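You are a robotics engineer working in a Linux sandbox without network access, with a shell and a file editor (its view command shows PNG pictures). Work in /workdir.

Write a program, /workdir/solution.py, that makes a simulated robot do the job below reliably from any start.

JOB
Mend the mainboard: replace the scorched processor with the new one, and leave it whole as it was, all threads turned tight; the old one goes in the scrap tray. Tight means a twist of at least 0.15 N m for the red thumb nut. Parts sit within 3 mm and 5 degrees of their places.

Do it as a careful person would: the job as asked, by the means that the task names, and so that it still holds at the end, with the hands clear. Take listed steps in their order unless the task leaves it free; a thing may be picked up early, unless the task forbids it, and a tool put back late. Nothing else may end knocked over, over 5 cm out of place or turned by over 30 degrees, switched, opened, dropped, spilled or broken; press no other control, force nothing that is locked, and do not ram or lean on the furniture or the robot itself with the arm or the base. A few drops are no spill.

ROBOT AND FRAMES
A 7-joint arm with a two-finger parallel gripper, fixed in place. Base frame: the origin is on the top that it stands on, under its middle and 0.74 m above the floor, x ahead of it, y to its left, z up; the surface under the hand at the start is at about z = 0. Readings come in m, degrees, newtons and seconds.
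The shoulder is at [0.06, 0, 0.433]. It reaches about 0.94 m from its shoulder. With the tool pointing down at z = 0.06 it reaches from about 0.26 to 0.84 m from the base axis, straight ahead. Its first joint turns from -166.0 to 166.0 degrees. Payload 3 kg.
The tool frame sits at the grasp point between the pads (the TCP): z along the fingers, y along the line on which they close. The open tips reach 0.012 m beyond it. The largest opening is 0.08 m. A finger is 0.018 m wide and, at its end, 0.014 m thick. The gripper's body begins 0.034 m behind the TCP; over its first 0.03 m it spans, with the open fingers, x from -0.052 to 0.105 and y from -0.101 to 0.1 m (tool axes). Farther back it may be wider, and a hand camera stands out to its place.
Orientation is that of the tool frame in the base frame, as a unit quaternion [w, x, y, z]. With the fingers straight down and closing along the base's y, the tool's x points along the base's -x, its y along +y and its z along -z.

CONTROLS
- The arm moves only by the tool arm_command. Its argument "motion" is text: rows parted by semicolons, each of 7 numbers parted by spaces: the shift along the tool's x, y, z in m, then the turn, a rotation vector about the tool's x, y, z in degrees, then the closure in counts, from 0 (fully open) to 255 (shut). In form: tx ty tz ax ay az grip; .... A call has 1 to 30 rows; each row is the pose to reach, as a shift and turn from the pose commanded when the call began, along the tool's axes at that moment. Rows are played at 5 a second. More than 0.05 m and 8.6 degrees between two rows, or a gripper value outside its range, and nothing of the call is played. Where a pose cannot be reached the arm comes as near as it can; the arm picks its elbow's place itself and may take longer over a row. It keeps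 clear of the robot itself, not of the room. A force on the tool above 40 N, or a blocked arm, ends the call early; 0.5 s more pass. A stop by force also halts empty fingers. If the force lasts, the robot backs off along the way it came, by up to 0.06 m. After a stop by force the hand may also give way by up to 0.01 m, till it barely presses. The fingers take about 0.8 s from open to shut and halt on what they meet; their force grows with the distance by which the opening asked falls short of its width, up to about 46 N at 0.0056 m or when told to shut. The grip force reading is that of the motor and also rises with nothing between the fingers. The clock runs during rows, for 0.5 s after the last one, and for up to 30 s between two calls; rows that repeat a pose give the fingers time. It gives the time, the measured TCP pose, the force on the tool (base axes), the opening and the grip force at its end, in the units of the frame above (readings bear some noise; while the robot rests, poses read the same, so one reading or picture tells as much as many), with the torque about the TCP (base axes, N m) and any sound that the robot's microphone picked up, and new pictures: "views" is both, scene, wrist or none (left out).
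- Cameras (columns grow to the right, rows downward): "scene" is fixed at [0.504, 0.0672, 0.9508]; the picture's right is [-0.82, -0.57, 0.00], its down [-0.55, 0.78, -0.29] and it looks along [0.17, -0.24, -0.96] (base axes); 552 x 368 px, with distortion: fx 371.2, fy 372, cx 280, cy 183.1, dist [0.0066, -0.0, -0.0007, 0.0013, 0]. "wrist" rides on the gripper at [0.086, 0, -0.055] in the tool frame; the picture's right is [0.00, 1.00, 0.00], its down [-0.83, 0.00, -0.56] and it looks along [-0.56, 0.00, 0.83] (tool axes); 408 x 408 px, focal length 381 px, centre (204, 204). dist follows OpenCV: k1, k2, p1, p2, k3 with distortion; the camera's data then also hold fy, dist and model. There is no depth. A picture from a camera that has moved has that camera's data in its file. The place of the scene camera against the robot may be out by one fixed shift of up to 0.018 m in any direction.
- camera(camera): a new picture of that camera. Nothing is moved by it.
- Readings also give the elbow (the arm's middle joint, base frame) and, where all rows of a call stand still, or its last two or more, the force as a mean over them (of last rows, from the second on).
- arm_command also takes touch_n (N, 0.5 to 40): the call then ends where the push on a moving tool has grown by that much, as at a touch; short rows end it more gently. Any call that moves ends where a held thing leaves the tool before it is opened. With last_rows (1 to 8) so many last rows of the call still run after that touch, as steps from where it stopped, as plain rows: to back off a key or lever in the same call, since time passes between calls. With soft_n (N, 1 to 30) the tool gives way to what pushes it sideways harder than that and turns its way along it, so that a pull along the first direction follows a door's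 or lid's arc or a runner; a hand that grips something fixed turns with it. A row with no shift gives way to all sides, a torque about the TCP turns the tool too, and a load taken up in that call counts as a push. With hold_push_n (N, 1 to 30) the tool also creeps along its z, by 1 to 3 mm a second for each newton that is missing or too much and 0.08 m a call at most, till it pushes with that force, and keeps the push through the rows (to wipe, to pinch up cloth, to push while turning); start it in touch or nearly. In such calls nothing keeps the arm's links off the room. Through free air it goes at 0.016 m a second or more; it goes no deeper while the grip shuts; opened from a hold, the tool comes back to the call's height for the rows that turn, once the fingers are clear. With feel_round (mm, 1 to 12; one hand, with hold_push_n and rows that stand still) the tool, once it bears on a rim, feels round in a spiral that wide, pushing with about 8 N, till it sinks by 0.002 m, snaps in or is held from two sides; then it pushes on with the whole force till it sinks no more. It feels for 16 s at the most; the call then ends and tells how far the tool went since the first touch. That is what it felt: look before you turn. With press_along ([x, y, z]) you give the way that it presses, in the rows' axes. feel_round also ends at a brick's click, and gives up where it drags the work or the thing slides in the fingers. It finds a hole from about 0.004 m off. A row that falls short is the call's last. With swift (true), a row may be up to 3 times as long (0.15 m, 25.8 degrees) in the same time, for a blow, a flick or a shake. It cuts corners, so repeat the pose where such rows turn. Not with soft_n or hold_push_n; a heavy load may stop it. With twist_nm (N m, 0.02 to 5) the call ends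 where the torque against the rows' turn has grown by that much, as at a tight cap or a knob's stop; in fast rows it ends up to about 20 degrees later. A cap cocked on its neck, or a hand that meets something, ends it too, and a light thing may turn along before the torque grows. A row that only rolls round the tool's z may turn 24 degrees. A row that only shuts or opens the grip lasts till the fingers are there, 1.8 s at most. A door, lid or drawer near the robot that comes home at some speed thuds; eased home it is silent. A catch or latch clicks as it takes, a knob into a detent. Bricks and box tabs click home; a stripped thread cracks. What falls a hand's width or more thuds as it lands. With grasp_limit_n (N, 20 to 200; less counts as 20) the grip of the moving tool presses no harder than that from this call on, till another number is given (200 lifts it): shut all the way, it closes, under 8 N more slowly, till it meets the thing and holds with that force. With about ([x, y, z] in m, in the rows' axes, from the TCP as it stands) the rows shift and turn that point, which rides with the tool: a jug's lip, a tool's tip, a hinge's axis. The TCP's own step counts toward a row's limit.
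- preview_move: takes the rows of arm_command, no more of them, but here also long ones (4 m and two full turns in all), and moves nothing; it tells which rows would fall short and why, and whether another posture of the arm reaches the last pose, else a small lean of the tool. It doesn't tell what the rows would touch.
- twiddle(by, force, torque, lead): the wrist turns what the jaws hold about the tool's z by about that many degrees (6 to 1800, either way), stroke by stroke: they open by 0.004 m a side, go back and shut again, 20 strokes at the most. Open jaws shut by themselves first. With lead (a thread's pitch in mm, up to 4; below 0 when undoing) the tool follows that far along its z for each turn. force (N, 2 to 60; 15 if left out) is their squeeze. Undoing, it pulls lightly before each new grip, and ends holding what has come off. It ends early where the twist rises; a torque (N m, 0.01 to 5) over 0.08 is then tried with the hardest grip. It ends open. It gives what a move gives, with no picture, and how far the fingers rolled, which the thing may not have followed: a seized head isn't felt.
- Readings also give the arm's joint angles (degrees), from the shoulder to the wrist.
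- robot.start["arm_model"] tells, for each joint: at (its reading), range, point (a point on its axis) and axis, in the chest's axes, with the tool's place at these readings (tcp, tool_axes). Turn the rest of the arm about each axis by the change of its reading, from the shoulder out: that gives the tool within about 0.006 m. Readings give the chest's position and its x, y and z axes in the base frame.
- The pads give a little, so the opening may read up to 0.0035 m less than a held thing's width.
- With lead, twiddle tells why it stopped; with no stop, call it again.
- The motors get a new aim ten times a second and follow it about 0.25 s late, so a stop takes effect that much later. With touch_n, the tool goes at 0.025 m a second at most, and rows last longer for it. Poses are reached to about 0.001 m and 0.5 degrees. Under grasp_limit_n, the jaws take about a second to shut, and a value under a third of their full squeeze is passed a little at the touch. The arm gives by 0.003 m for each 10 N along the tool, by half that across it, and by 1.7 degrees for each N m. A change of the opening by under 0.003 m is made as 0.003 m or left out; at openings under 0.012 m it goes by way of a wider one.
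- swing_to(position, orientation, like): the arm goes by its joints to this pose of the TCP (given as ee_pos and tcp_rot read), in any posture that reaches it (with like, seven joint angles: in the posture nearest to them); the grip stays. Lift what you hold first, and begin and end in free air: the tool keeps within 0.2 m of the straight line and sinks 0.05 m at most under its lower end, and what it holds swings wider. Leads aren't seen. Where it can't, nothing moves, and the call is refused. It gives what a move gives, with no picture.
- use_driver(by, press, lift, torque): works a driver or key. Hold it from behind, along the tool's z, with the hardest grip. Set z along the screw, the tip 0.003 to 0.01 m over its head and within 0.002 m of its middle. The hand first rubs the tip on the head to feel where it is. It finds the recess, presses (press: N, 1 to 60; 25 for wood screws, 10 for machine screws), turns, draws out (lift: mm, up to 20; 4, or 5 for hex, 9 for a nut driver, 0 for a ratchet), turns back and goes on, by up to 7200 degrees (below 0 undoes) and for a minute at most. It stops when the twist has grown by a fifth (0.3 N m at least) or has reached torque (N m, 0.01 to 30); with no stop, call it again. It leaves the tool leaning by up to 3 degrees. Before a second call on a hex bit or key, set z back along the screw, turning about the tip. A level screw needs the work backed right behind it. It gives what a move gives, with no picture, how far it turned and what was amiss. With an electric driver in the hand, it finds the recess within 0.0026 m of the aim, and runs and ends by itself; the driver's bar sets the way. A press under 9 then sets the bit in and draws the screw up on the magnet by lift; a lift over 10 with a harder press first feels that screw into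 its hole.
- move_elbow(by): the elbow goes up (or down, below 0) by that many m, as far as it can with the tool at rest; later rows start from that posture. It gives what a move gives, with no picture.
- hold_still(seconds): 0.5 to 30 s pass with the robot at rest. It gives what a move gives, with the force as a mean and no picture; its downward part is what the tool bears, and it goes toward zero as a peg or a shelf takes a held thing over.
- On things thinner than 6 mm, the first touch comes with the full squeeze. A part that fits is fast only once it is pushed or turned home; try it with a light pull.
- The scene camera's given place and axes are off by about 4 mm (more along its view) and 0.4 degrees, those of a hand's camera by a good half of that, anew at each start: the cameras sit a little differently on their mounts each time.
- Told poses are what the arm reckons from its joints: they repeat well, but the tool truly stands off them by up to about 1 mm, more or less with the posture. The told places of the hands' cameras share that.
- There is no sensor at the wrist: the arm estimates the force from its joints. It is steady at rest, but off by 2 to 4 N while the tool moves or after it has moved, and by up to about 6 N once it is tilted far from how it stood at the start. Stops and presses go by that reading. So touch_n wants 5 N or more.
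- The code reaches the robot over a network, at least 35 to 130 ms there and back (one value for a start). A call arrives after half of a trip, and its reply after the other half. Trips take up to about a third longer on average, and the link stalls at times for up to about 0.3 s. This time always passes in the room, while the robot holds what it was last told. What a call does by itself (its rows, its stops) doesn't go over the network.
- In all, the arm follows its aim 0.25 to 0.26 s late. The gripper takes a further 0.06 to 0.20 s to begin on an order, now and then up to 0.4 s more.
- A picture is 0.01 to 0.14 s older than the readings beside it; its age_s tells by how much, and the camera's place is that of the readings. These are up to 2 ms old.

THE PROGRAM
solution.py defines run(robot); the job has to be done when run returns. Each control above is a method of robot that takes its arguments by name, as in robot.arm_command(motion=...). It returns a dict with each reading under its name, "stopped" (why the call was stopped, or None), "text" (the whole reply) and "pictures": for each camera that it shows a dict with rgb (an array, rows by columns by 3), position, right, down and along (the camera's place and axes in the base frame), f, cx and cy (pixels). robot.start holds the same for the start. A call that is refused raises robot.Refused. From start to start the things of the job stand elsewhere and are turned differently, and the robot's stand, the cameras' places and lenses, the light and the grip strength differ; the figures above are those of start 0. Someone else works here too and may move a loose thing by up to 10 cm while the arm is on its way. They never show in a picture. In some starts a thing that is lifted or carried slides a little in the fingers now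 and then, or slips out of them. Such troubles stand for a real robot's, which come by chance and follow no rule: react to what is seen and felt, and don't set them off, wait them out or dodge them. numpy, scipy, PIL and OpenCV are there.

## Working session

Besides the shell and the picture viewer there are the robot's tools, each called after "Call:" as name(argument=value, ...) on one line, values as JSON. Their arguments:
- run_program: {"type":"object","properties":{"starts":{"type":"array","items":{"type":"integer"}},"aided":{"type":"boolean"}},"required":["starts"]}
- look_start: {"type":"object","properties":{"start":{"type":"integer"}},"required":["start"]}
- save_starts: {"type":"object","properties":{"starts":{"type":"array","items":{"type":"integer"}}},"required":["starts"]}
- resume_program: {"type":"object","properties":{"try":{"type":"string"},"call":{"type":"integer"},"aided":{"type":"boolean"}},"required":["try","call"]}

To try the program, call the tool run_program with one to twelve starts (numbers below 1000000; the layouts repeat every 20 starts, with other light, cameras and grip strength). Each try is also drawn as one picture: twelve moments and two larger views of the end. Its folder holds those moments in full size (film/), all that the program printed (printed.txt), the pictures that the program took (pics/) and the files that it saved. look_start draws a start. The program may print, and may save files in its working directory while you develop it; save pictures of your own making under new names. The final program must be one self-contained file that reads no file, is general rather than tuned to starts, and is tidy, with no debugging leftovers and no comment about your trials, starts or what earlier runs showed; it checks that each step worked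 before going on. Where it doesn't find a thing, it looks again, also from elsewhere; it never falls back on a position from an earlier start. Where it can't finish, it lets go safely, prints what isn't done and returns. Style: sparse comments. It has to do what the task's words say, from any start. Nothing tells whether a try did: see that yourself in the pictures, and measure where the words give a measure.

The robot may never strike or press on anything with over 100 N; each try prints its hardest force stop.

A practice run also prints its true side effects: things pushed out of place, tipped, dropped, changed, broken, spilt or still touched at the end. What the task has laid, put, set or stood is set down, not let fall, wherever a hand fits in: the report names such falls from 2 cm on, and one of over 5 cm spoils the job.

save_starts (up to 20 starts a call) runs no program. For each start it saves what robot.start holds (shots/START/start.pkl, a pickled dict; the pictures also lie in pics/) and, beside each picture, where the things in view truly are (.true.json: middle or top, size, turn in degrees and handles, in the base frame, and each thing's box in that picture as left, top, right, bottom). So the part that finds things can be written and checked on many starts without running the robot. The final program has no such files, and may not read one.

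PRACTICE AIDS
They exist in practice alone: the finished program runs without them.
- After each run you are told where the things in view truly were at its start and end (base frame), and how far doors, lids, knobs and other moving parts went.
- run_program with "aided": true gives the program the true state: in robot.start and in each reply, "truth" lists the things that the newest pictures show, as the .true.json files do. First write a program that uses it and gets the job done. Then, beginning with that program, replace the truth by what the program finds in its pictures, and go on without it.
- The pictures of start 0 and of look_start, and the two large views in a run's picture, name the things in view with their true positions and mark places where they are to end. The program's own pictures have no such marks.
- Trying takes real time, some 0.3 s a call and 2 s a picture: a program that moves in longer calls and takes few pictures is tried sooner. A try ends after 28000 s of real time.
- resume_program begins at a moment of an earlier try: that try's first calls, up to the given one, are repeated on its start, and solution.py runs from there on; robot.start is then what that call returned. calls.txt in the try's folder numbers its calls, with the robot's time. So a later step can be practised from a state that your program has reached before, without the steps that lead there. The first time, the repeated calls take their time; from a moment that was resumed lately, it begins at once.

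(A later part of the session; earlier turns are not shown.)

```bash
cd /workdir; ls; wc -l src/*; cat src/a_geometry.py src/b_pictures.py src/c_edges.py
```

```text
dev
pics
runs
shots
solution.py
src
src_v1
src_v2
start0
summ.py
  136 src/a_geometry.py
   81 src/b_pictures.py
   90 src/c_edges.py
   53 src/d_models.py
  180 src/e_fitting.py
   92 src/f_ground.py
  143 src/g_arm.py
  251 src/h_bench.py
  364 src/i_job.py
   85 src/z_dev.py
 1475 total
"""Replace the scorched processor on the mainboard.

The parts are known by their shapes. Their edges are fitted to the pictures before
every pick and every placement, and each step is checked by touch and by sight.
"""
from collections import namedtuple
from contextlib import suppress
from itertools import product

import cv2
import numpy as np
from scipy.spatial.transform import Rotation

MM = 1e-3


# ---------------------------------------------------------------- geometry

def rot(axis, degrees):
    return Rotation.from_euler(axis, degrees, degrees=True).as_matrix()


def unit(v):
    v = np.asarray(v, float)
    return v / (np.linalg.norm(v, axis=-1, keepdims=True) + 1e-12)


def wrap(angle, period=360.0):
    return (angle + period / 2) % period - period / 2


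class Pose:
    """A rigid frame; all lengths in this program are millimetres."""

    def __init__(self, p=(0, 0, 0), R=None):
        self.p = np.array(p, float)
        self.R = np.eye(3) if R is None else R

    def __matmul__(self, other):
        return Pose(self.p + self.R @ other.p, self.R @ other.R)

    def __call__(self, points):
        return np.asarray(points, float) @ self.R.T + self.p

    def inv(self):
        return Pose(-self.R.T @ self.p, self.R.T)

    def nudged(self, step):
        return self @ Pose(step[:3], Rotation.from_rotvec(step[3:6], degrees=True).as_matrix())

    def step_to(self, other):
        rel = self.inv() @ other
        return np.r_[rel.p, Rotation.from_matrix(rel.R).as_rotvec(degrees=True)]

    def shifted(self, by):
        return Pose(self.p + by, self.R)

    def raised(self, by):
        return self.shifted((0, 0, by))

    def turned(self, degrees):
        return Pose(self.p, self.R @ rot('z', degrees))

    def at_height(self, z):
        return Pose([self.p[0], self.p[1], z], self.R)

    @property
    def yaw(self):
        return np.degrees(np.arctan2(-self.R[0, 1], self.R[1, 1]))

    @property
    def tilt(self):
        return np.degrees(np.arccos(np.clip(self.R[2, 2], -1, 1)))


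def flat(p, yaw=0.0):
    return Pose(p, rot('z', yaw))


def hand(p, yaw=0.0, pitch=0.0):
    """Tool pose, fingers down; a positive pitch lifts the camera's side."""
    return Pose(p, rot('z', yaw) @ rot('y', 180 + pitch))


def bearing(p):
    return np.degrees(np.arctan2(p[1], p[0]))


def apart(a, b):
    return np.linalg.norm(np.subtract(a, b)[..., :2], axis=-1)


def box(pose, low, high):
    return pose, np.array(low, float), np.array(high, float)


def straight(start, target, stride, turn=None):
    """Poses at even steps from just after start up to target."""
    turn = wrap(target.yaw - start.yaw) if turn is None else turn
    lean = Rotation.from_matrix((rot('z', turn) @ start.R).T @ target.R).as_rotvec(degrees=True)
    way = target.p - start.p
    count = int(max(np.linalg.norm(way) / stride, (abs(turn) + np.linalg.norm(lean)) / 8)) + 1
    return [Pose(start.p + k * way, rot('z', k * turn) @ start.R).nudged(np.r_[0, 0, 0, k * lean])
            for k in np.linspace(0, 1, count + 1)[1:]]


def lattice(low, high, spacing):
    axes = [np.linspace(a, b, int(np.ceil((b - a) / spacing)) + 1) for a, b in zip(low, high)]
    return np.stack(np.meshgrid(*axes), -1).reshape(-1, 3)


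def skyline(boxes, points, margin):
    """The height of the tallest box under or near each point."""
    tops = np.zeros(points.shape[:-1])
    for pose, low, high in boxes:
        back = flat(pose.p * [1, 1, 0], pose.yaw).inv()
        corners, xy = back(pose(lattice(low, high, 1e3))), back(points)[..., :2]
        over = (xy > corners[:, :2].min(0) - margin) & (xy < corners[:, :2].max(0) + margin)
        tops = np.maximum(tops, over.all(-1) * corners[:, 2].max())
    return tops


def hidden(eye, points, boxes):
    """Which points lie behind one of the boxes, seen from the eye."""
    out = np.zeros(len(points), bool)
    for pose, low, high in boxes:
        back = pose.inv()
        origin = back(eye)
        way = back(points) - origin
        way[np.abs(way) < 1e-9] = 1e-9
        a, b = (low - origin) / way, (high - origin) / way
        enter, leave = np.minimum(a, b).max(1), np.maximum(a, b).min(1)
        out |= (enter < leave) & (leave > 0) & (enter < 1 - 1.5 / np.linalg.norm(way, axis=1))
    return out


# ---------------------------------------------------------------- pictures

LIGHT, BLUE, RED, GREEN, GOLD, BLACK, ANY = range(7)
CHANNELS = np.array([[.33, .34, .33], [-.8, -.2, 1], [1, -.6, -.4], [-1.2, 1.4, -.2],
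                     [.6, .4, -1], [0, -.3, -.9], [0, 0, 0]], np.float32)
HUES = {BLUE: (217, 20, 0.42), RED: (0, 13, 0.5), GREEN: (155, 35, 0.25), GOLD: (48, 15, 0.45)}


class View:
    def __init__(self, picture, mount=np.zeros(6), camera=None, width=None):
        self.rgb = np.asarray(picture['rgb'], np.float32)
        self.smooth = cv2.GaussianBlur(self.rgb, (0, 0), 0.7)
        u, _, vt = np.linalg.svd(np.array([picture[k] for k in ('right', 'down', 'along')]).T)
        self.told = Pose(np.array(picture['position']) / MM, u @ vt)
        self.focal = np.array([picture['f'], picture.get('fy', picture['f'])])
        self.centre = np.array([picture['cx'], picture['cy']]) - 0.5
        self.dist = picture.get('dist')
        self.tool, self.fingers = None, []
        if camera:
            tool = self.tool = self.told @ camera.inv()
            gap = width / 2 - 2
            self.fingers = [box(tool, (-11, gap, -40), (11, gap + 19, 14)),
                            box(tool, (-11, -gap - 19, -40), (11, -gap, 14)),
                            box(tool, (-13, gap, -40), (13, gap + 32, -4)),
                            box(tool, (-13, -gap - 32, -40), (13, -gap, -4))]
        self.remount(mount)

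    def remount(self, mount):
        self.eye = self.told.nudged(mount)

    def project(self, points):
        local = (np.asarray(points, float) - self.eye.p) @ self.eye.R
        xy = local[..., :2] / np.maximum(local[..., 2:], 1.0)
        if self.dist is not None:
            k1, k2, p1, p2, k3 = self.dist
            x, y = xy[..., 0], xy[..., 1]
            r2 = np.minimum(x * x + y * y, 1.5)
            gain = 1 + r2 * (k1 + r2 * (k2 + r2 * k3))
            xy = np.stack([x * gain + 2 * p1 * x * y + p2 * (r2 + 2 * x * x),
                           y * gain + 2 * p2 * x * y + p1 * (r2 + 2 * y * y)], -1)
        return xy * self.focal + self.centre

    def sees(self, points, boxes=(), margin=4):
        uv = self.project(points)
        inside = ((uv > margin) & (uv < np.array(self.rgb.shape[1::-1]) - 1 - margin)).all(-1)
        behind = hidden(self.eye.p, np.reshape(points, (-1, 3)), list(boxes) + self.fingers)
        return inside & ~behind.reshape(inside.shape)

    def sample(self, uv, image=None):
        uv = np.clip(uv, -1e4, 1e4).astype(np.float32)
        return cv2.remap(self.smooth if image is None else image, uv[..., 0], uv[..., 1],
                         cv2.INTER_CUBIC if image is None else cv2.INTER_LINEAR,
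                         borderMode=cv2.BORDER_REPLICATE)

    def colours(self, points):
        return self.sample(self.project(points)[None])[0]

    def paint(self, channel):
        """Where the picture has a part's colour; for LIGHT, where it is ribbed like bare fins."""
        dimmest = self.smooth.min(2)
        white = np.median(self.smooth[dimmest >= np.percentile(dimmest, 75)], 0) + 1
        balanced = self.smooth * np.clip(white.mean() / white, 0.75, 1.35)
        hue, saturation, value = cv2.split(cv2.cvtColor(balanced, cv2.COLOR_RGB2HSV))
        if channel == LIGHT:
            grey = np.log(value + 20)
            ribs = (np.abs(grey - cv2.GaussianBlur(grey, (0, 0), 2)) > 0.04) & (saturation < 0.3)
            return np.float32(cv2.GaussianBlur(np.float32(ribs), (0, 0), 6) > 0.6)
        middle, spread, least = HUES[channel]
        return np.float32((np.abs(wrap(hue - middle)) < spread) & (saturation > least) & (value > 25))


def grid(centre, half, cell):
    steps = np.arange(-half, half + cell / 2, cell)
    x, y = np.meshgrid(steps, steps)
    return np.stack([x, y, 0 * x], -1) + centre


def disc(radius):
    return cv2.getStructuringElement(cv2.MORPH_ELLIPSE, (2 * radius + 1, 2 * radius + 1))


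# ---------------------------------------------------------------- edge models

def line(a, b, inward, channel, count=None, spacing=2.0):
    """Edge samples as rows: point, tangent, way to the channel's high side, channel, facing."""
    a, b = np.array(a, float), np.array(b, float)
    count = count or max(2, int(np.linalg.norm(b - a) / spacing) - 1)
    along = np.linspace(0, 1, count + 2)[1:-1, None]
    return np.hstack([a + along * (b - a),
                      np.tile(np.r_[unit(b - a), unit(inward), channel, 0], (count, 1))])


def outline(corners, z, channel, spacing=2.0, sign=1):
    corners = np.array([(x, y, z) for x, y in corners], float)
    return np.vstack([line(a, b, sign * (corners.mean(0) - (a + b) / 2), channel, spacing=spacing)
                      for a, b in zip(corners, np.roll(corners, -1, 0))])


def rectangle(x0, x1, y0, y1, z, channel, spacing=2.0, sign=1):
    return outline([(x0, y0), (x1, y0), (x1, y1), (x0, y1)], z, channel, spacing, sign)


def arc(centre, radius, angles, channel):
    out = np.stack([np.cos(angles), np.sin(angles), 0 * angles], 1)
    return np.hstack([np.array(centre) + radius * out, np.cross([0, 0, 1], out), -out,
                      np.tile([channel, 0], (len(angles), 1))])


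def circle(centre, radius, channel, count=12):
    return arc(centre, radius, np.linspace(0, 2 * np.pi, count, endpoint=False), channel)


def facing(edges, side):
    """Keep edges to the near (-1) or far (1) side of their block."""
    return np.c_[edges[:, :10], np.full(len(edges), side)]


def block(x0, x1, y0, y1, z0, z1, channel, spacing=2.0):
    return np.vstack([facing(rectangle(x0, x1, y0, y1, z0, channel, spacing), -1),
                      facing(rectangle(x0, x1, y0, y1, z1, channel, spacing), 1)])


class Model:
    """A part's edges and solid boxes, with the patch of colour that gives it away."""

    def __init__(self, edges, solids, colour, middle, radius, period):
        self.table = np.vstack(edges) if edges else None
        self.solids, self.period = solids, period
        self.colour, self.middle, self.radius = colour, np.array(middle, float), radius

    def edges(self, eye):
        points = self.table[:, :3]
        side = ((eye - points) * self.table[:, 6:9]).sum(1)
        return self.table[(side * self.table[:, 10] >= 0) & ~hidden(eye, points, self.boxes(Pose()))]

    def boxes(self, pose, grow=0.0):
        return [box(pose, np.subtract(low, grow), np.add(high, grow)) for low, high in self.solids]


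class Turned(Model):
    """A red stack of cylinders (radius, from z, to z), known by its silhouette."""

    def __init__(self, steps, **looks):
        super().__init__([], [((-r, -r, z0), (r, r, z1)) for r, z0, z1 in steps], RED, **looks)
        self.steps = steps

    def outlines(self, eye):
        rows, bearing = [], np.arctan2(eye[1], eye[0])
        for r, z0, z1 in self.steps:
            for z in (z0, z1):
                rim = circle((0, 0, z), r, RED, 40)
                rim[:, 6:9] = unit([0, 0, (z0 + z1) / 2] - rim[:, :3])
                rows.append(rim)
            spread = np.arccos(min(1, r / max(np.hypot(*eye[:2]), 1e-6)))
            for angle in (bearing - spread, bearing + spread):
                x, y = r * np.cos(angle), r * np.sin(angle)
                rows.append(line((x, y, z0), (x, y, z1), (-x, -y, 0), RED, 10))
        return np.vstack(rows)

    def edges(self, eye):
        rows = self.outlines(eye)
        way = rows[:, :3] - eye + 1e-9
        nearest = -(way[:, :2] @ eye[:2]) / (way[:, :2] ** 2).sum(1)
        clear = np.ones(len(rows), bool)
        for r, z0, z1 in self.steps:
            a, b = (z0 + 0.03 - eye[2]) / way[:, 2], (z1 - 0.03 - eye[2]) / way[:, 2]
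            along = np.clip(nearest, np.minimum(a, b), np.maximum(a, b))
            clear &= np.linalg.norm(eye[:2] + along[:, None] * way[:, :2], axis=1) > r - 0.03
        return rows[clear]
```

```bash
cd /workdir; cat src/d_models.py src/e_fitting.py
```

```text
# ---------------------------------------------------------------- the parts

def board_model():
    ports = [(-44, -28), (-15, 7), (15, 29), (35, 49)]
    edges = [rectangle(-70, 70, -62, 78, 13.6, BLUE, 4),
             outline([(37.4, 40), (37.4, 21.75), (19.2, 40)], 13.6, LIGHT, 1.5),
             facing(line((-50, 57, 13.6), (50, 57, 13.6), (0, 1, 0), BLACK, 24), -1),
             facing(line((-50, 57, 20.1), (50, 57, 20.1), (0, 1, 0), BLACK, 24), 1)]
    edges += [block(x - 6, x + 6, 34.2, 46.2, 13.6, 15.2, BLACK, 1.5) for x in (-54, 54)]
    edges += [circle((x, -35, 21.7), 3.07, LIGHT, 10) for x in range(-30, 31, 10)]
    edges += [rectangle(a, b, -60.8, -45, 25.6, LIGHT, 2.5) for a, b in ports]
    solids = [((a, -60.8, 13), (b, -45, 25.5)) for a, b in ports]
    solids += [((x - 4, -4, 13), (x + 4, 4, 41)) for x in (-50, 50)]
    solids += [((-69, -61, 0), (69, 77, 13)), ((-50, 57, 13), (50, 72, 20)),
               ((-24, -24, 13), (24, 24, 27)), ((-33, -38, 13), (33, -32, 21))]
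    return Model(edges, solids, BLUE, middle=(0, 8, 13.6), radius=70, period=360)


def cooler_model():
    top, strap, side = 27.24, 4.72, 26.0
    edges = []
    for s in (-1, 1):
        edges += [line((x, -side, top), (x, side, top), (s, 0, 0), LIGHT, 3)
                  for x in 4.22 * np.arange(-6, 7) - s * 0.82]
        edges += [facing(line((s * 60, -9, z), (s * 60, 9, z), (-s, 0, 0), ANY, 14), face)
                  for z, face in ((4.6, -1), (strap, 1))]
        edges += [facing(circle((s * 50, 0, z), 3.35, ANY, 20), face)
                  for z, face in ((5.5, -1), (4.07, 1))]
        for t in (-1, 1):
            edges += [line((s * 27, t * 9.08, strap), (s * 60, t * 9.08, strap), (0, -t, 0), ANY, 18),
                      line((s * side, t * side, strap), (s * side, t * side, top), (0, -t, 0), ANY, 12),
                      line((s * side, t * 10, strap), (s * side, t * side, strap), (0, 0, 1), ANY, 8)]
    return Model(edges, [((-25.5, -25.5, 4), (25.5, 25.5, 27)), ((-59, -8.5, 3), (59, 8.5, 3.9))],
                 LIGHT, middle=(0, 0, top), radius=28, period=180)


def tray_model():
    sides = [((s, -0.75, 1), (s, 0.75, 1)) for s in (-1, 1)]
    sides += [((-0.8, s, 1), (0.8, s, 1)) for s in (-1, 1)]
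    edges = [facing(line(np.multiply(a, size), np.multiply(b, size), -np.add(a, b) * [1, 1, 0],
                         GOLD, 20), face)
             for size, face in (((43.84, 36.2, 0), -1), ((44.8, 37.4, 22), 1)) for a, b in sides]
    return Model(edges, [((-43, -35.5, 1), (43, 35.5, 21.5))], GOLD, middle=(0, 0, 11), radius=42, period=180)


BOARD, COOLER, TRAY = board_model(), cooler_model(), tray_model()
NUT = Turned([(7.25, 0, 12), (5, 12, 25), (10.7, 25, 37.7)], middle=(0, 0, 24), radius=11, period=1)
CHIP = Model([block(-18.75, 18.75, -18.75, 18.75, 0.46, 1.74, GREEN, 1.5),
              rectangle(-15.08, 15.08, -15.08, 15.08, 4.92, ANY, 1.2)],
             [((-15, -15, 1), (15, 15, 4.9)), ((-18.5, -18.5, 0.6), (18.5, 18.5, 1.6))],
             GREEN, middle=(0, 0, 2), radius=21, period=90)


# ---------------------------------------------------------------- fitting

def visible_edges(view, model, pose, boxes):
    edges = model.edges(pose.inv()(view.eye.p))
    return edges[view.sees(pose(edges[:, :3]), boxes)]


def edge_normals(view, pose, edges):
    points = edges[:, :3]
    uv = view.project(pose(points))
    normal = unit(view.project(pose(points + 0.1 * edges[:, 3:6])) - uv)[:, ::-1] * [1, -1]
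    inward = view.project(pose(points + 0.1 * edges[:, 6:9])) - uv
    return normal * np.sign((normal * inward).sum(1))[:, None]


def contrast(slope, edges):
    channel = edges[:, 9].astype(int)
    return np.where(channel == ANY, np.linalg.norm(slope, axis=-1) / 1.7,
                    (slope * CHANNELS[channel]).sum(-1))


class Fit:
    """A model's edges paired with those of one picture."""

    def __init__(self, view, model, pose, reach, boxes):
        self.view, self.pose = view, pose
        edges = visible_edges(view, model, pose, boxes)
        self.expected = len(edges)
        self.points, self.normal, self.found = np.zeros((0, 3)), np.zeros((0, 2)), np.zeros((0, 2))
        if len(edges):
            self.pair(edges, reach)

    def pair(self, edges, reach):
        view, points = self.view, edges[:, :3]
        uv, normal = view.project(self.pose(points)), edge_normals(view, self.pose, edges)
        tangent = normal[:, ::-1] * [1, -1]
        offsets = np.arange(-reach - 1, reach + 1.01, 0.5)
        across = uv + offsets[:, None, None] * normal
        colour = sum(view.sample(across + k * tangent) for k in (-1.2, 0, 1.2)) / 3
        rise = contrast(colour[2:] - colour[:-2], edges).T
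        before, here, after = rise[:, :-2], rise[:, 1:-1], rise[:, 2:]
        offsets = offsets[2:-2]
        peak = (here >= before) & (here > after) & (here > 2.5)
        merit = peak * np.sqrt(np.abs(here)) * np.exp(-0.7 * (offsets / reach) ** 2)
        chosen = merit.argmax(1)
        keep = np.flatnonzero(merit.max(1) > 0)
        at = keep, chosen[keep]
        bend = before[at] - 2 * here[at] + after[at]
        shift = offsets[at[1]] + 0.25 * (before[at] - after[at]) / bend
        self.points, self.normal = points[keep], normal[keep]
        self.found = uv[keep] + shift[:, None] * normal[keep]

    def misses(self, pose=None):
        pose = self.pose if pose is None else pose
        return ((self.view.project(pose(self.points)) - self.found) * self.normal).sum(1)


Match = namedtuple('Match', 'pose score fits')
POSSIBLE, LIKELY, SURE, CERTAIN = 0.4, 0.5, 0.62, 0.78


def descend(residuals, x, rounds=3):
    """Gauss-Newton; residuals(x) gives the values and their weights."""
    for _ in range(rounds):
        values, weights = residuals(x)
        slopes = np.stack([(residuals(x + 0.01 * e)[0] - values) / 0.01 for e in np.eye(len(x))], 1)
        x = x - np.linalg.lstsq(slopes * weights[:, None], values * weights, rcond=None)[0]
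    return x


def track(views, model, guess, freedom, boxes=(), reach=12, frame=None):
    """Pull a model onto the pictures; freedom is the spread allowed along the frame's axes."""
    freedom = np.maximum(np.array(freedom, float), 1e-3)
    frame = frame or guess
    inner, step = frame.inv() @ guess, np.zeros(6)
    for reach in np.geomspace(reach, 2, 5):
        fits = [Fit(view, model, frame.nudged(step) @ inner, reach, boxes) for view in views]

        def residuals(x):
            pose = frame.nudged(x) @ inner
            miss = np.concatenate([fit.misses(pose) for fit in fits])
            weight = 1 / (1 + (miss / (0.4 * reach)) ** 2)
            return np.r_[miss, x], np.r_[weight / (0.4 * reach), 1 / freedom]

        step = descend(residuals, step)
    pose = frame.nudged(step) @ inner
    pose.R = Rotation.from_matrix(pose.R).as_matrix()
    fits = [Fit(view, model, pose, 2, boxes) for view in views]
    hits = sum((np.abs(fit.misses()) < 1.2).sum() for fit in fits)
    return Match(pose, hits / (sum(fit.expected for fit in fits) + 5), fits)


def best(matches):
    return max(matches, key=lambda match: match.score)


def hunt(views, model, guess, freedom, boxes):
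    """Track from ever farther round a guess, as a neighbouring edge may catch a single try."""
    matches = []
    for shift in sorted(grid(0, 8, 4).reshape(-1, 3), key=np.linalg.norm):
        matches.append(track(views, model, guess.shifted(shift), freedom, boxes, 8))
        if matches[-1].score > CERTAIN:
            break
    return best(matches)


def patches(view, model, z, count):
    """Middles of the likeliest patches of a part's colour, taken to lie at height z."""
    axis = view.eye.R[:, 2]
    distance = (z - view.eye.p[2]) / axis[2]
    cell = max(model.radius / 12, distance / 250)
    points = grid(view.eye.p + distance * axis, distance, cell)
    paint = view.sample(view.project(points), view.paint(model.colour)) * view.sees(points)
    spread = 0.7 * model.radius / cell
    paint = cv2.morphologyEx(paint, cv2.MORPH_CLOSE, disc(round(1.3 * spread)))
    merit = cv2.GaussianBlur(paint, (0, 0), spread) - cv2.GaussianBlur(paint, (0, 0), 2 * spread)
    peak = (merit == cv2.dilate(merit, np.ones((9, 9)))) & (merit > 0.01)
    return points[peak][np.argsort(-merit[peak])[:count]]


def scan(view, model, middle, lean, boxes):
    """The place and turn near a patch at which the model's edges stand out best."""
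    grain = max(1.4, model.radius / 24)
    pixels = max(1.0, 0.5 * grain * view.focal[0] / np.linalg.norm(middle - view.eye.p))
    image = cv2.GaussianBlur(view.rgb, (0, 0), 0.7 * pixels)
    shifts = grid(0, 21, grain).reshape(-1, 1, 3)
    record, found = -np.inf, None
    for yaw in np.arange(0, 360 if lean else model.period, np.degrees(grain / model.radius)):
        pose = Pose(middle, rot('z', yaw) @ rot('y', lean)) @ Pose(-model.middle)
        edges = visible_edges(view, model, pose, boxes)
        edges = edges[::len(edges) // 120 + 1]
        if len(edges) < 15:
            continue
        uv = view.project(pose(edges[:, :3]) + shifts)
        across = pixels * edge_normals(view, pose, edges)
        slope = view.sample(uv + across, image) - view.sample(uv - across, image)
        merit = np.tanh(contrast(slope, edges) / 15).sum(1) / (len(edges) + 10)
        if merit.max() > record:
            record, found = merit.max(), pose.shifted(shifts[merit.argmax(), 0])
    return found


def search(view, model, level=0.0, boxes=(), lean=0.0, count=4):
    """Matches of a part that rests at about that level, anywhere in the picture, best first."""
    z = level + (model.radius if lean else model.middle[2])
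    poses = [scan(view, model, middle, lean, boxes) for middle in patches(view, model, z, count)]
    matches = [track([view], model, pose, (5, 5, 0.5, 0, 0, 5), boxes, 4, Pose(pose.p))
               for pose in poses if pose]
    return sorted(matches, key=lambda match: -match.score)


def cross_bearing(sighting, view, model, boxes):
    """Settle how high a sighted part lies, by a second picture from another side."""
    first = sighting.fits[0].view
    middle = sighting.pose(model.middle)
    ray = (middle - first.eye.p) / (middle - first.eye.p)[2]
    shifts = [ray * (z - sighting.pose.p[2]) for z in np.arange(-2, 65, 3)]
    match = best(track([view], model, sighting.pose.shifted(shift), (4, 4, 1, 1, 1, 4), boxes, 6,
                       Pose(middle + shift)) for shift in shifts)
    return track([first, view], model, match.pose, (3, 3, 3, 4, 4, 3), boxes, 4)


def solve_mount(fits):
    """The wrist camera's true seat on the hand, from one board seen from several sides."""
    start = flat(np.mean([fit.pose.p for fit in fits], 0) * [1, 1, 0], fits[0].pose.yaw)
    weights = [0.8 / (1 + (fit.misses() / 0.8) ** 2) for fit in fits]
    spread = np.r_[3, 3, 3, 0.4, 0.4, 0.4, 50, 50, 0.7, 0.05, 0.05, 50,
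                   [0.3, 0.3, 0.3, 0.06, 0.06, 0.06] * len(fits)]

    def residuals(x):
        misses = []
        for fit, wobble in zip(fits, x[12:].reshape(-1, 6)):
            fit.view.remount(x[:6])
            misses.append(fit.misses(start.nudged(x[6:12] + wobble)))
        return np.concatenate(misses + [x]), np.concatenate(weights + [1 / spread])

    x = descend(residuals, np.zeros(len(spread)))
    return x[:6], start.nudged(x[6:12])
```

```bash
cd /workdir; cat src/f_ground.py src/g_arm.py
```

```text
# ---------------------------------------------------------------- room on the bench

REACH = (330, 790)
WRIST_MIDDLE, WRIST_PLAY = 45, 140
HAND_BODY = [(-110, 57, -106, 106)]


def wrist_turn(p, yaw):
    """How far the wrist is from the middle of its range with the hand at this place and yaw."""
    return wrap(yaw - bearing(p) - WRIST_MIDDLE)


def handy_yaw(p, yaw):
    """This yaw, or the opposite one where the wrist has no room for it."""
    return yaw if abs(wrist_turn(p, yaw)) < WRIST_PLAY - 15 else yaw + 180


def underside(opening):
    """Points under the fingers and the body of the hand, in the tool's frame."""
    fingers = [(x, side * (opening / 2 + y), z) for x in (-9, -3, 3, 9) for side in (-1, 1)
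               for y, z in ((0, 12), (7, 12), (14, 12), (20, 0), (26, -15))]
    return np.vstack([fingers, lattice((-52, -101, -34), (105, 101, -34), 14)])


def covered(pose, rectangles, points):
    x, y, _ = np.moveaxis(pose.inv()(points), -1, 0)
    return np.any([(x > x0) & (x < x1) & (y > y0) & (y < y1) for x0, x1, y0, y1 in rectangles], 0)


def opened(mask, radius):
    return cv2.morphologyEx(np.uint8(mask), cv2.MORPH_OPEN, disc(radius))


class Ground:
    """A map of the bare bench round the board, and of where the hand should not hang low."""

    CELL = 3.0

    def __init__(self, views, board):
        self.centre, self.points = board.p, grid(board.p, 360, self.CELL)
        off_board = np.abs(board.inv()(self.points) - BOARD.middle)[..., :2].max(-1) - 75
        plain, self.free = np.any([self.surfaces(view, off_board) for view in views], 0)
        bench = opened(self.free | (off_board < 10), 12)
        cv2.fillConvexPoly(bench, cv2.convexHull(cv2.findNonZero(bench)), 1)
        clutter = cv2.dilate(opened(~plain & (bench == 0), 6), disc(4))
        self.hazard = self.inset(1 - cv2.erode(bench, disc(4))) * np.float32(0.1 + 0.9 * clutter)

    def inset(self, mask):
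        return cv2.distanceTransform(np.uint8(mask), cv2.DIST_L2, 5) * self.CELL

    def surfaces(self, view, off_board):
        """Wide plain areas, and those of them that are the bench top."""
        image = np.log(cv2.GaussianBlur(view.rgb, (0, 0), 1.2) + 10)
        colour = view.sample(view.project(self.points), image)
        rough = cv2.morphologyEx(colour.mean(2), cv2.MORPH_GRADIENT, disc(1))
        plain = view.sees(self.points) & (off_board > 0) & (rough < 0.14)
        border = plain & (off_board < 50)
        if not border.any():
            return plain, border
        colour -= np.median(colour[border], 0)
        alike = plain & (np.ptp(colour, axis=2) < 0.12) & (np.abs(colour.mean(2) + 0.1) < 0.35)
        count, regions = cv2.connectedComponents(opened(alike, 7), connectivity=4)
        touching = np.bincount(regions[border], minlength=count) > 40
        return opened(plain, 7) > 0, touching[regions] & (regions > 0)

    def danger(self, points):
        cells = np.clip((points - self.points[0, 0]) // self.CELL, 0, len(self.points) - 1).astype(int)
        return self.hazard[cells[:, 1], cells[:, 0]].max()

    def reserve(self, pose, rectangles):
        self.free &= ~covered(pose, rectangles, self.points)

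    def spot(self, footprint, near, tall=()):
        """The best place for a part and the fingers round it, with the hand off the tall points."""
        room, reach = self.inset(self.free), apart(self.points, 0)
        local = grid(0, 156, self.CELL)
        record, found = -np.inf, None
        for turn in range(-180, 180, 15):
            pose = flat((0, 0, 0), near.yaw + turn)
            gap = cv2.erode(room, np.uint8(covered(pose, footprint, local)))
            hazard = cv2.dilate(self.hazard, np.uint8(covered(pose, HAND_BODY, local)))
            fine = (gap > 0) & (reach > REACH[0]) & (reach < REACH[1])
            fine &= np.abs(wrist_turn(np.moveaxis(self.points, -1, 0), pose.yaw)) < WRIST_PLAY
            for point in tall:
                fine &= ~covered(pose, np.add(HAND_BODY, (-12, 12, -12, 12)), point - self.points)
            merit = np.minimum(gap, 20) - hazard - 0.04 * apart(self.points, near.p) - 0.02 * abs(turn)
            merit[~fine] = -np.inf
            if merit.max() > record:
                record, found = merit.max(), pose.shifted(self.points.reshape(-1, 3)[merit.argmax()])
        return found


# ---------------------------------------------------------------- the arm

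class Mishap(Exception):
    """A step went wrong, and may be tried again."""


class Stuck(Exception):
    """The job cannot go on."""


class Arm:
    """The robot's controls, by way of poses in the base frame.

    The tool follows its aim in jerks of almost a millimetre, so moves start from the
    aim, which is kept as a running mean of the readings.
    """

    def __init__(self, robot):
        self.robot, self.reading = robot, robot.start
        self.aim, self.aim_readings = self.pose, 1
        self.camera = self.pose.inv() @ View(robot.start['pictures']['wrist']).told
        self.mount = np.zeros(6)
        self.closure = self.counts(self.width)
        self.held_width = None

    @staticmethod
    def counts(width):
        return int(np.clip(round(255 * (1 - width / 80)), 0, 255))

    @property
    def pose(self):
        w, x, y, z = self.reading['tcp_rot']
        return Pose(np.array(self.reading['ee_pos']) / MM, Rotation.from_quat([x, y, z, w]).as_matrix())

    @property
    def width(self):
        return self.reading['width'] / MM

    @property
    def yaw(self):
        """The hand's yaw, counted on past a half turn as the wrist joint is."""
        rough = bearing(self.aim.p) - self.reading['joint angles'][6]
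        return rough + wrap(self.aim.yaw - rough)

    def view(self, camera='wrist'):
        picture = self.robot.camera(camera=camera)['pictures'][camera]
        return View(picture, self.mount, self.camera, self.width) if camera == 'wrist' else View(picture)

    def update_aim(self, end):
        if self.reading['stopped']:
            way = unit(end.p - self.aim.p)
            end = end.shifted(way * ((self.pose.p - end.p) @ way))
        error = end.step_to(self.pose)
        self.aim_readings = 1 if np.abs(error).max() > 2.5 else min(self.aim_readings + 1, 6)
        self.aim = end.nudged(error / self.aim_readings)

    def play(self, path, **options):
        rows = (self.aim.step_to(pose) * [MM, MM, MM, 1, 1, 1] for pose in path)
        motion = '; '.join(' '.join(f'{v:.5f}' for v in row) + f' {self.closure}' for row in rows)
        self.reading = self.robot.arm_command(motion=motion, **options)
        self.update_aim(path[-1])
        stopped = self.reading['stopped']
        if self.held_width and self.width < self.held_width - 4:
            self.held_width = None
            raise Mishap('the part slipped out of the fingers')
        if 'out of reach' in self.reading['text']:
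            raise Mishap('a pose was out of reach')
        if stopped and 'touch_n' not in options:
            raise Mishap(stopped)
        return stopped

    def follow(self, path, **options):
        """Lead the tool through these poses; tell whether a touch ended it."""
        return any(self.play(path[first:first + 22], **options) for first in range(0, len(path), 22))

    def route(self, target, stride):
        """A straight way to a pose, turning the way that the wrist has room for."""
        turn = wrap(target.yaw - self.yaw)
        if abs(turn) > 5:
            turn = bearing(target.p) + WRIST_MIDDLE + wrist_turn(target.p, target.yaw) - self.yaw
        return straight(self.aim, target, stride, turn)

    def go(self, target, stride=40.0, **options):
        return self.follow(self.route(target, stride), **options)

    def rise(self, by, stride=20.0, **options):
        return self.go(self.aim.raised(by), stride, **options)

    def raise_elbow(self):
        """Turns of the hand let the elbow sink to one side, from where it may swing round."""
        if abs(self.reading['joint angles'][2]) > 20:
            self.reading = self.robot.move_elbow(by=0.2)

    def untangle(self):
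        if abs(self.reading['joint angles'][2]) > 75:
            self.go(self.aim.at_height(300))
            self.reading = self.robot.swing_to(position=self.reading['ee_pos'],
                                               orientation=self.reading['tcp_rot'],
                                               like=[bearing(self.aim.p), 20, 0, 120, 0, 40, -45])
            self.aim, self.aim_readings = self.pose, 1

    def feel(self, target, beyond=0.0):
        """Feel the way straight to a pose; tell how far short of it a touch ended it, if one did."""
        way, touch = unit(target.p - self.aim.p), None
        if (target.p - self.aim.p) @ way > 16 and self.go(target.shifted(-13 * way), 4, touch_n=7):
            touch = (target.p - self.pose.p) @ way
        for _ in range(5):
            if not self.go(target.shifted(beyond * way), 1, touch_n=5):
                return None
            earlier, touch = touch, (target.p - self.pose.p) @ way
            if touch < 0.7 or (earlier is not None and earlier - touch < 0.5):
                break
        return touch

    def jaws(self, width):
        self.held_width = None
        if self.closure != self.counts(width) or abs(self.width - width) > 3:
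            self.closure = self.counts(width)
            self.play([self.aim])

    def grasp(self, squeeze):
        self.closure = 255
        self.play([self.aim], grasp_limit_n=squeeze)
        self.held_width = self.width if self.width > 2 else None

    def twiddle(self, **options):
        self.held_width = None
        self.reading = self.robot.twiddle(**options)
        self.aim, self.aim_readings = self.pose, 1
        self.closure = 255 if self.reading['gripper_force'] > 5 else self.counts(self.width)
        return self.reading['stopped']

    def wring(self, opening):
        """One clockwise stroke with the hardest grip; tell the twist that letting go releases."""
        self.grasp(200)
        self.play([self.aim.turned(angle) for angle in (12, 24, 36, 46, 52, 56, 60)])
        wound = self.reading['torque'][2]
        self.jaws(opening)
        twist = wound - self.reading['torque'][2]
        self.play([self.aim.turned(angle) for angle in (-20, -40, -60)])
        return twist
```

```bash
cd /workdir; cat src/h_bench.py
```

```text
# ---------------------------------------------------------------- keeping track of things

CHIP_SEAT, COOLER_SEAT, NUT_SEAT, NUT_PERCH = 21.7, 26.7, 31.7, 36.0
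TRAY_FLOOR, STAND_TOP, TALLEST_LOOSE = 4.0, 15.0, 38.0
NUT_HEAD, NUT_LEAN = (0, 0, 31.5), 82

Hold = namedtuple('Hold', 'width opening squeeze height slack turns footprint')
NUT_HOLD = Hold(21, 36, 30, 33.0, 9, range(0, 360, 30), [(-14, 14, -33, 33)])
CHIP_HOLD = Hold(36.7, 46, 22, 9.6, 4, (-90, 90), [(-20, 20, -38, 38)])
COOLER_HOLD = Hold(52, 64, 35, 20.0, 13, (0, 180),
                   [(-61, 61, -10, 10), (-27, 27, -27, 27), (-11, 11, -47, 47)])


class Part:
    def __init__(self, name, model, hold=None, seat=None):
        self.name, self.model, self.hold, self.seat = name, model, hold, seat
        self.pose = None
        self.mounted = self.lost = False


def gold_corner_first(views, pose):
    """A processor's pose, turned so that its gold corner lies toward its +x and +y."""
    corner = np.array([(12.5, 12.5, 4.9), (9, 13, 4.9), (13, 9, 4.9), (11, 11, 4.9)])
    poses = [pose.turned(turn) for turn in range(0, 360, 90)]
    gold = np.mean([[view.colours(each(corner)) @ CHANNELS[GOLD] for view in views] for each in poses], (1, 2))
    second, first = np.sort(gold)[-2:]
    if first < second + 12:
        raise Mishap('the gold corner of the processor is not to be seen')
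    return poses[gold.argmax()]


def scorched(view, pose):
    middle = view.colours(pose(lattice((-3, -3, 4.9), (3, 3, 4.9), 2)))
    corners = view.colours(pose(lattice((-12.5, -12.5, 4.9), (12.5, 12.5, 4.9), 25)))
    return np.median(middle[:, 1]) < 0.8 * np.median(corners[:, 1])


class Bench:
    """Where the board and its parts are, and how to see that again."""

    def __init__(self, arm):
        self.arm = arm
        self.board, self.tray = Part('mainboard', BOARD), Part('scrap tray', TRAY)
        self.cooler = Part('cooler', COOLER, COOLER_HOLD, Pose((0, 0, COOLER_SEAT)))
        self.old, self.new = (Part(name + ' processor', CHIP, CHIP_HOLD, Pose((0, 0, CHIP_SEAT)))
                              for name in ('scorched', 'new'))
        self.nuts = [Part(name + ' nut', NUT, NUT_HOLD, Pose((x, 0, NUT_SEAT)))
                     for name, x in (('first', -50), ('second', 50))]
        self.parts = [self.cooler, self.old, self.new] + self.nuts
        self.load, self.grip = None, None

    def pose_of(self, part):
        return self.arm.pose @ self.grip if part is self.load else part.pose

    def boxes(self, but):
        """The parts that may hide one from a camera."""
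        return [solid for part in self.parts if part is not but and part.pose
                for solid in part.model.boxes(self.pose_of(part), 3 if part is self.load else 1)]

    def obstacles(self, but):
        return [solid for thing in self.parts + [self.board, self.tray] if thing is not but and thing.pose
                for solid in thing.model.boxes(thing.pose)]

    def set_board(self, pose):
        for part in self.parts:
            if part.mounted:
                part.pose = pose @ (self.board.pose.inv() @ part.pose if part.pose else part.seat)
        self.board.pose = pose

    def safe_height(self, poses):
        """How high the tool must be at these poses for the hand and its load to pass over everything."""
        local = [underside(self.arm.width)]
        if self.load:
            local += [self.grip(lattice(low, high, 14)) for low, high in self.load.model.solids]
        points = np.array([pose.at_height(0)(np.vstack(local)) for pose in poses])
        tops = np.maximum(skyline(self.obstacles(self.load), points, 6) + 10, TALLEST_LOOSE + 5)
        return (tops - points[..., 2]).max()

    def travel(self, target):
        """Go there no higher than need be, so that a load that slips has no long fall."""
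        stride = 25 if self.load else 40
        way = [self.arm.aim] + self.arm.route(target, stride)
        floor = [0] + [self.safe_height([a] + straight(a, b, 10)) for a, b in zip(way, way[1:])] + [0]
        way = [pose.at_height(max(pose.p[2], *floor[i:i + 2])) for i, pose in enumerate(way)]
        way = [self.arm.aim, way[0]] + way + [way[-1], target, target]
        self.arm.follow([pose for a, b in zip(way, way[1:]) for pose in straight(a, b, 1.1 * stride)])

    def gaze(self, point, yaw, height):
        """A picture with the point in its middle; the hand leans to keep the arm at ease."""
        def aimed(pitch):
            tool = hand((0, 0, height), yaw, pitch)
            eye = tool @ self.arm.camera
            return tool.shifted(point - eye.p + eye.R[:, 2] * eye.p[2] / eye.R[2, 2])

        def strain(pitch):
            wrist = apart(aimed(pitch)((0, 0, -210)), 0)
            return max(REACH[0] + 0.4 * height - wrist, wrist - REACH[1], 0) + 2 * abs(pitch)

        self.arm.raise_elbow()
        self.travel(aimed(min(range(-20, 31, 5), key=strain)))
        return self.arm.view()

    def wide_views(self, centre, heights=(370,)):
        ahead = flat(centre * [1, 1, 0], bearing(centre))
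        for height in (190, 370) if self.load else heights:
            yield self.gaze(ahead.p, ahead.yaw, height)
        for shift, turn in (((0, 0, 0), -70), ((0, 0, 0), 90), ((-80, 0, 0), 0), ((0, 100, 0), 35),
                            ((0, -100, 0), -20), ((100, 0, 0), 0)):
            yield self.gaze(ahead(shift), ahead.yaw + turn, 300)

    def scout(self):
        """Places where the board may be, before anything is known of it."""
        if self.arm.aim.p[2] < 360:
            self.arm.go(self.arm.aim.at_height(370))
        for heading in (None, 0, -35, 35, -70, 70):
            if heading is not None:
                self.arm.go(hand(flat((0, 0, 370), heading)((380, 0, 0)), heading))
            for camera in ('scene', 'wrist'):
                for match in search(self.arm.view(camera), BOARD, count=5):
                    if match.score > LIKELY and apart(match.pose.p, 0) < REACH[1] + 30:
                        yield match.pose.p

    def survey(self):
        """Find the board, and learn from it how the camera sits on the hand."""
        for place in self.scout():
            matches = search(next(self.wide_views(place)), BOARD, count=2)
            if matches and matches[0].score > SURE:
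                break
        else:
            raise Stuck('the mainboard is nowhere to be seen')
        for part in self.parts:
            part.mounted = part is not self.new
        self.set_board(matches[0].pose)
        views = [matches[0].fits[0].view]
        for turn, height in ((115, 120), (35, 140), (-45, 110), (-120, 140)):
            self.travel(hand(self.board.pose.raised(height).p, bearing(place) + WRIST_MIDDLE + turn))
            views.append(self.arm.view())
        for _ in range(2):
            matches = [hunt([view], BOARD, self.board.pose, (5, 5, 5, 1, 1, 2), self.boxes(self.board))
                       for view in views]
            fits = [match.fits[0] for match in matches if match.score > CERTAIN]
            if len(fits) < 4:
                raise Mishap('the board was not seen from all sides')
            mount, pose = solve_mount(fits)
            self.set_board(flat(pose.p, pose.yaw))
            for view in views:
                view.remount(mount)
        if any(apart(fit.pose.p, pose.p) > 1.5 for fit in fits[1:]):
            raise Mishap('the pictures of the board do not agree')
        self.arm.mount = mount

    def watch_board(self, view):
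        """Measure the board in a picture; tell whether it still is about where it was."""
        before = self.board.pose
        match = hunt([view], BOARD, before, (3, 3, 0, 0, 0, 2), self.boxes(self.board))
        if match.score > SURE:
            self.set_board(flat(match.pose.p, match.pose.yaw))
            return apart(match.pose.p, before.p) < 6
        for wide in self.wide_views(before.p):
            for match in search(wide, BOARD, before.p[2], self.boxes(self.board), count=3):
                if match.score > SURE:
                    self.set_board(match.pose.at_height(before.p[2]))
                    return False
        raise Stuck('the mainboard is nowhere to be seen')

    def over_board(self, tool):
        """Bring the tool to a pose in the board's frame, and measure the board from there."""
        for _ in range(4):
            self.travel(self.board.pose @ tool)
            view = self.arm.view()
            if self.watch_board(view):
                return view
            tool = tool.raised(15)
        raise Mishap('the board could not be measured')

    def is_twin(self, part, match):
        """Whether a match shows another part of the same kind, where that one is known to be."""
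        eye = match.fits[0].view.eye.p
        sight = unit(match.pose(part.model.middle) - eye)
        return any(np.linalg.norm(np.cross(self.pose_of(other)(part.model.middle) - eye, sight)) < 10
                   for other in self.parts if other is not part and other.model is part.model and other.pose)

    def sightings(self, part):
        """Matches that may be a loose thing, each from a wide picture and, for its height, a nearer one."""
        level = STAND_TOP if part.model is CHIP else 0
        leans = (0, NUT_LEAN) if part.model is NUT else (0,)
        views = self.wide_views(part.pose.p, (190, 370)) if part.pose else self.wide_views(self.board.pose.p)
        for view in views:
            matches = [match for lean in leans for match in search(view, part.model, level, lean=lean)]
            for match in sorted(matches, key=lambda match: -match.score):
                place = match.pose(part.model.middle)
                if match.score < POSSIBLE or self.is_twin(part, match) \
                        or not REACH[0] - 60 < apart(place, 0) < REACH[1] + 80:
                    continue
                if part is not self.tray:
                    side = self.gaze(place, bearing(place) - 60, 150)
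                    match = cross_bearing(match, side, part.model, self.boxes(part))
                yield match

    def measure(self, part, yaw_for, earlier=()):
        height = part.hold.height + 55 if part.hold else 60 if self.load else 110
        self.travel(hand(part.pose.raised(height).p, yaw_for(part.pose)))
        freedom = (3, 3, 2, 3, 3, 3) if earlier or part.pose.tilt > 1 else (4, 4, 0, 0, 0, 4)
        match = hunt([*earlier, self.arm.view()], part.model, part.pose, freedom, self.boxes(part))
        return match.score > SURE and self.identify(part, match)

    def locate(self, part, yaw_for):
        """Measure a loose thing from close above, the hand at the yaw that suits its pose."""
        if part.pose and not part.lost and self.measure(part, yaw_for):
            return
        for sighting in self.sightings(part):
            if sighting.score > LIKELY and self.identify(part, sighting) \
                    and self.measure(part, yaw_for, [fit.view for fit in sighting.fits[1:]]):
                part.lost = False
                return
        raise Stuck(f'the {part.name} is nowhere to be seen')

    def identify(self, part, match):
        """Take a match for the part, the right way round, unless it is the other processor."""
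        pose, views = match.pose, [fit.view for fit in match.fits]
        bench = self.board.pose.p[2]
        if pose.tilt < 5:
            pose = flat(pose.p, pose.yaw).at_height(bench if pose.p[2] < bench + 2 else pose.p[2])
        if part.model is CHIP:
            if any(scorched(view, pose) for view in views) != (part is self.old):
                return False
            pose = gold_corner_first(views, pose)
        elif part is self.cooler and abs(wrap(pose.yaw - part.pose.yaw)) > 90:
            pose = pose.turned(180)
        part.pose = pose
        return True

    def watch_load(self, view):
        """Measure where the held part sits in the fingers; it may have slid or swung there.

        One picture tells little of the distance, so the simplest change that fits it is believed.
        """
        def fit(slide, freedom, doubt):
            guess = (view.tool @ self.grip).raised(-slide)
            match = track([view], self.load.model, guess, freedom, reach=6, frame=view.tool)
            drift = apart(match.pose.p, guess.p)
            return match._replace(score=match.score - doubt - np.clip(0.1 * (drift - 1.3), 0, 0.1))

        depth = 0.05 if self.load.model is NUT else 0.4
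        matches = [fit(0, (1.5, 1.5, depth, 0.1, 0.1, 1), 0)]
        if matches[0].score < 0.85:
            matches += [fit(slide, (depth, 1.5, 2, 0.1, 0.1, 1), 0.04) for slide in range(2, 17, 2)]
            matches += [fit(slide, (3, 1.5, 2, 0.3, 3, 1), 0.1) for slide in range(-4, 17, 2)]
        match = best(matches)
        if match.score > POSSIBLE:
            self.grip = view.tool.inv() @ match.pose
```

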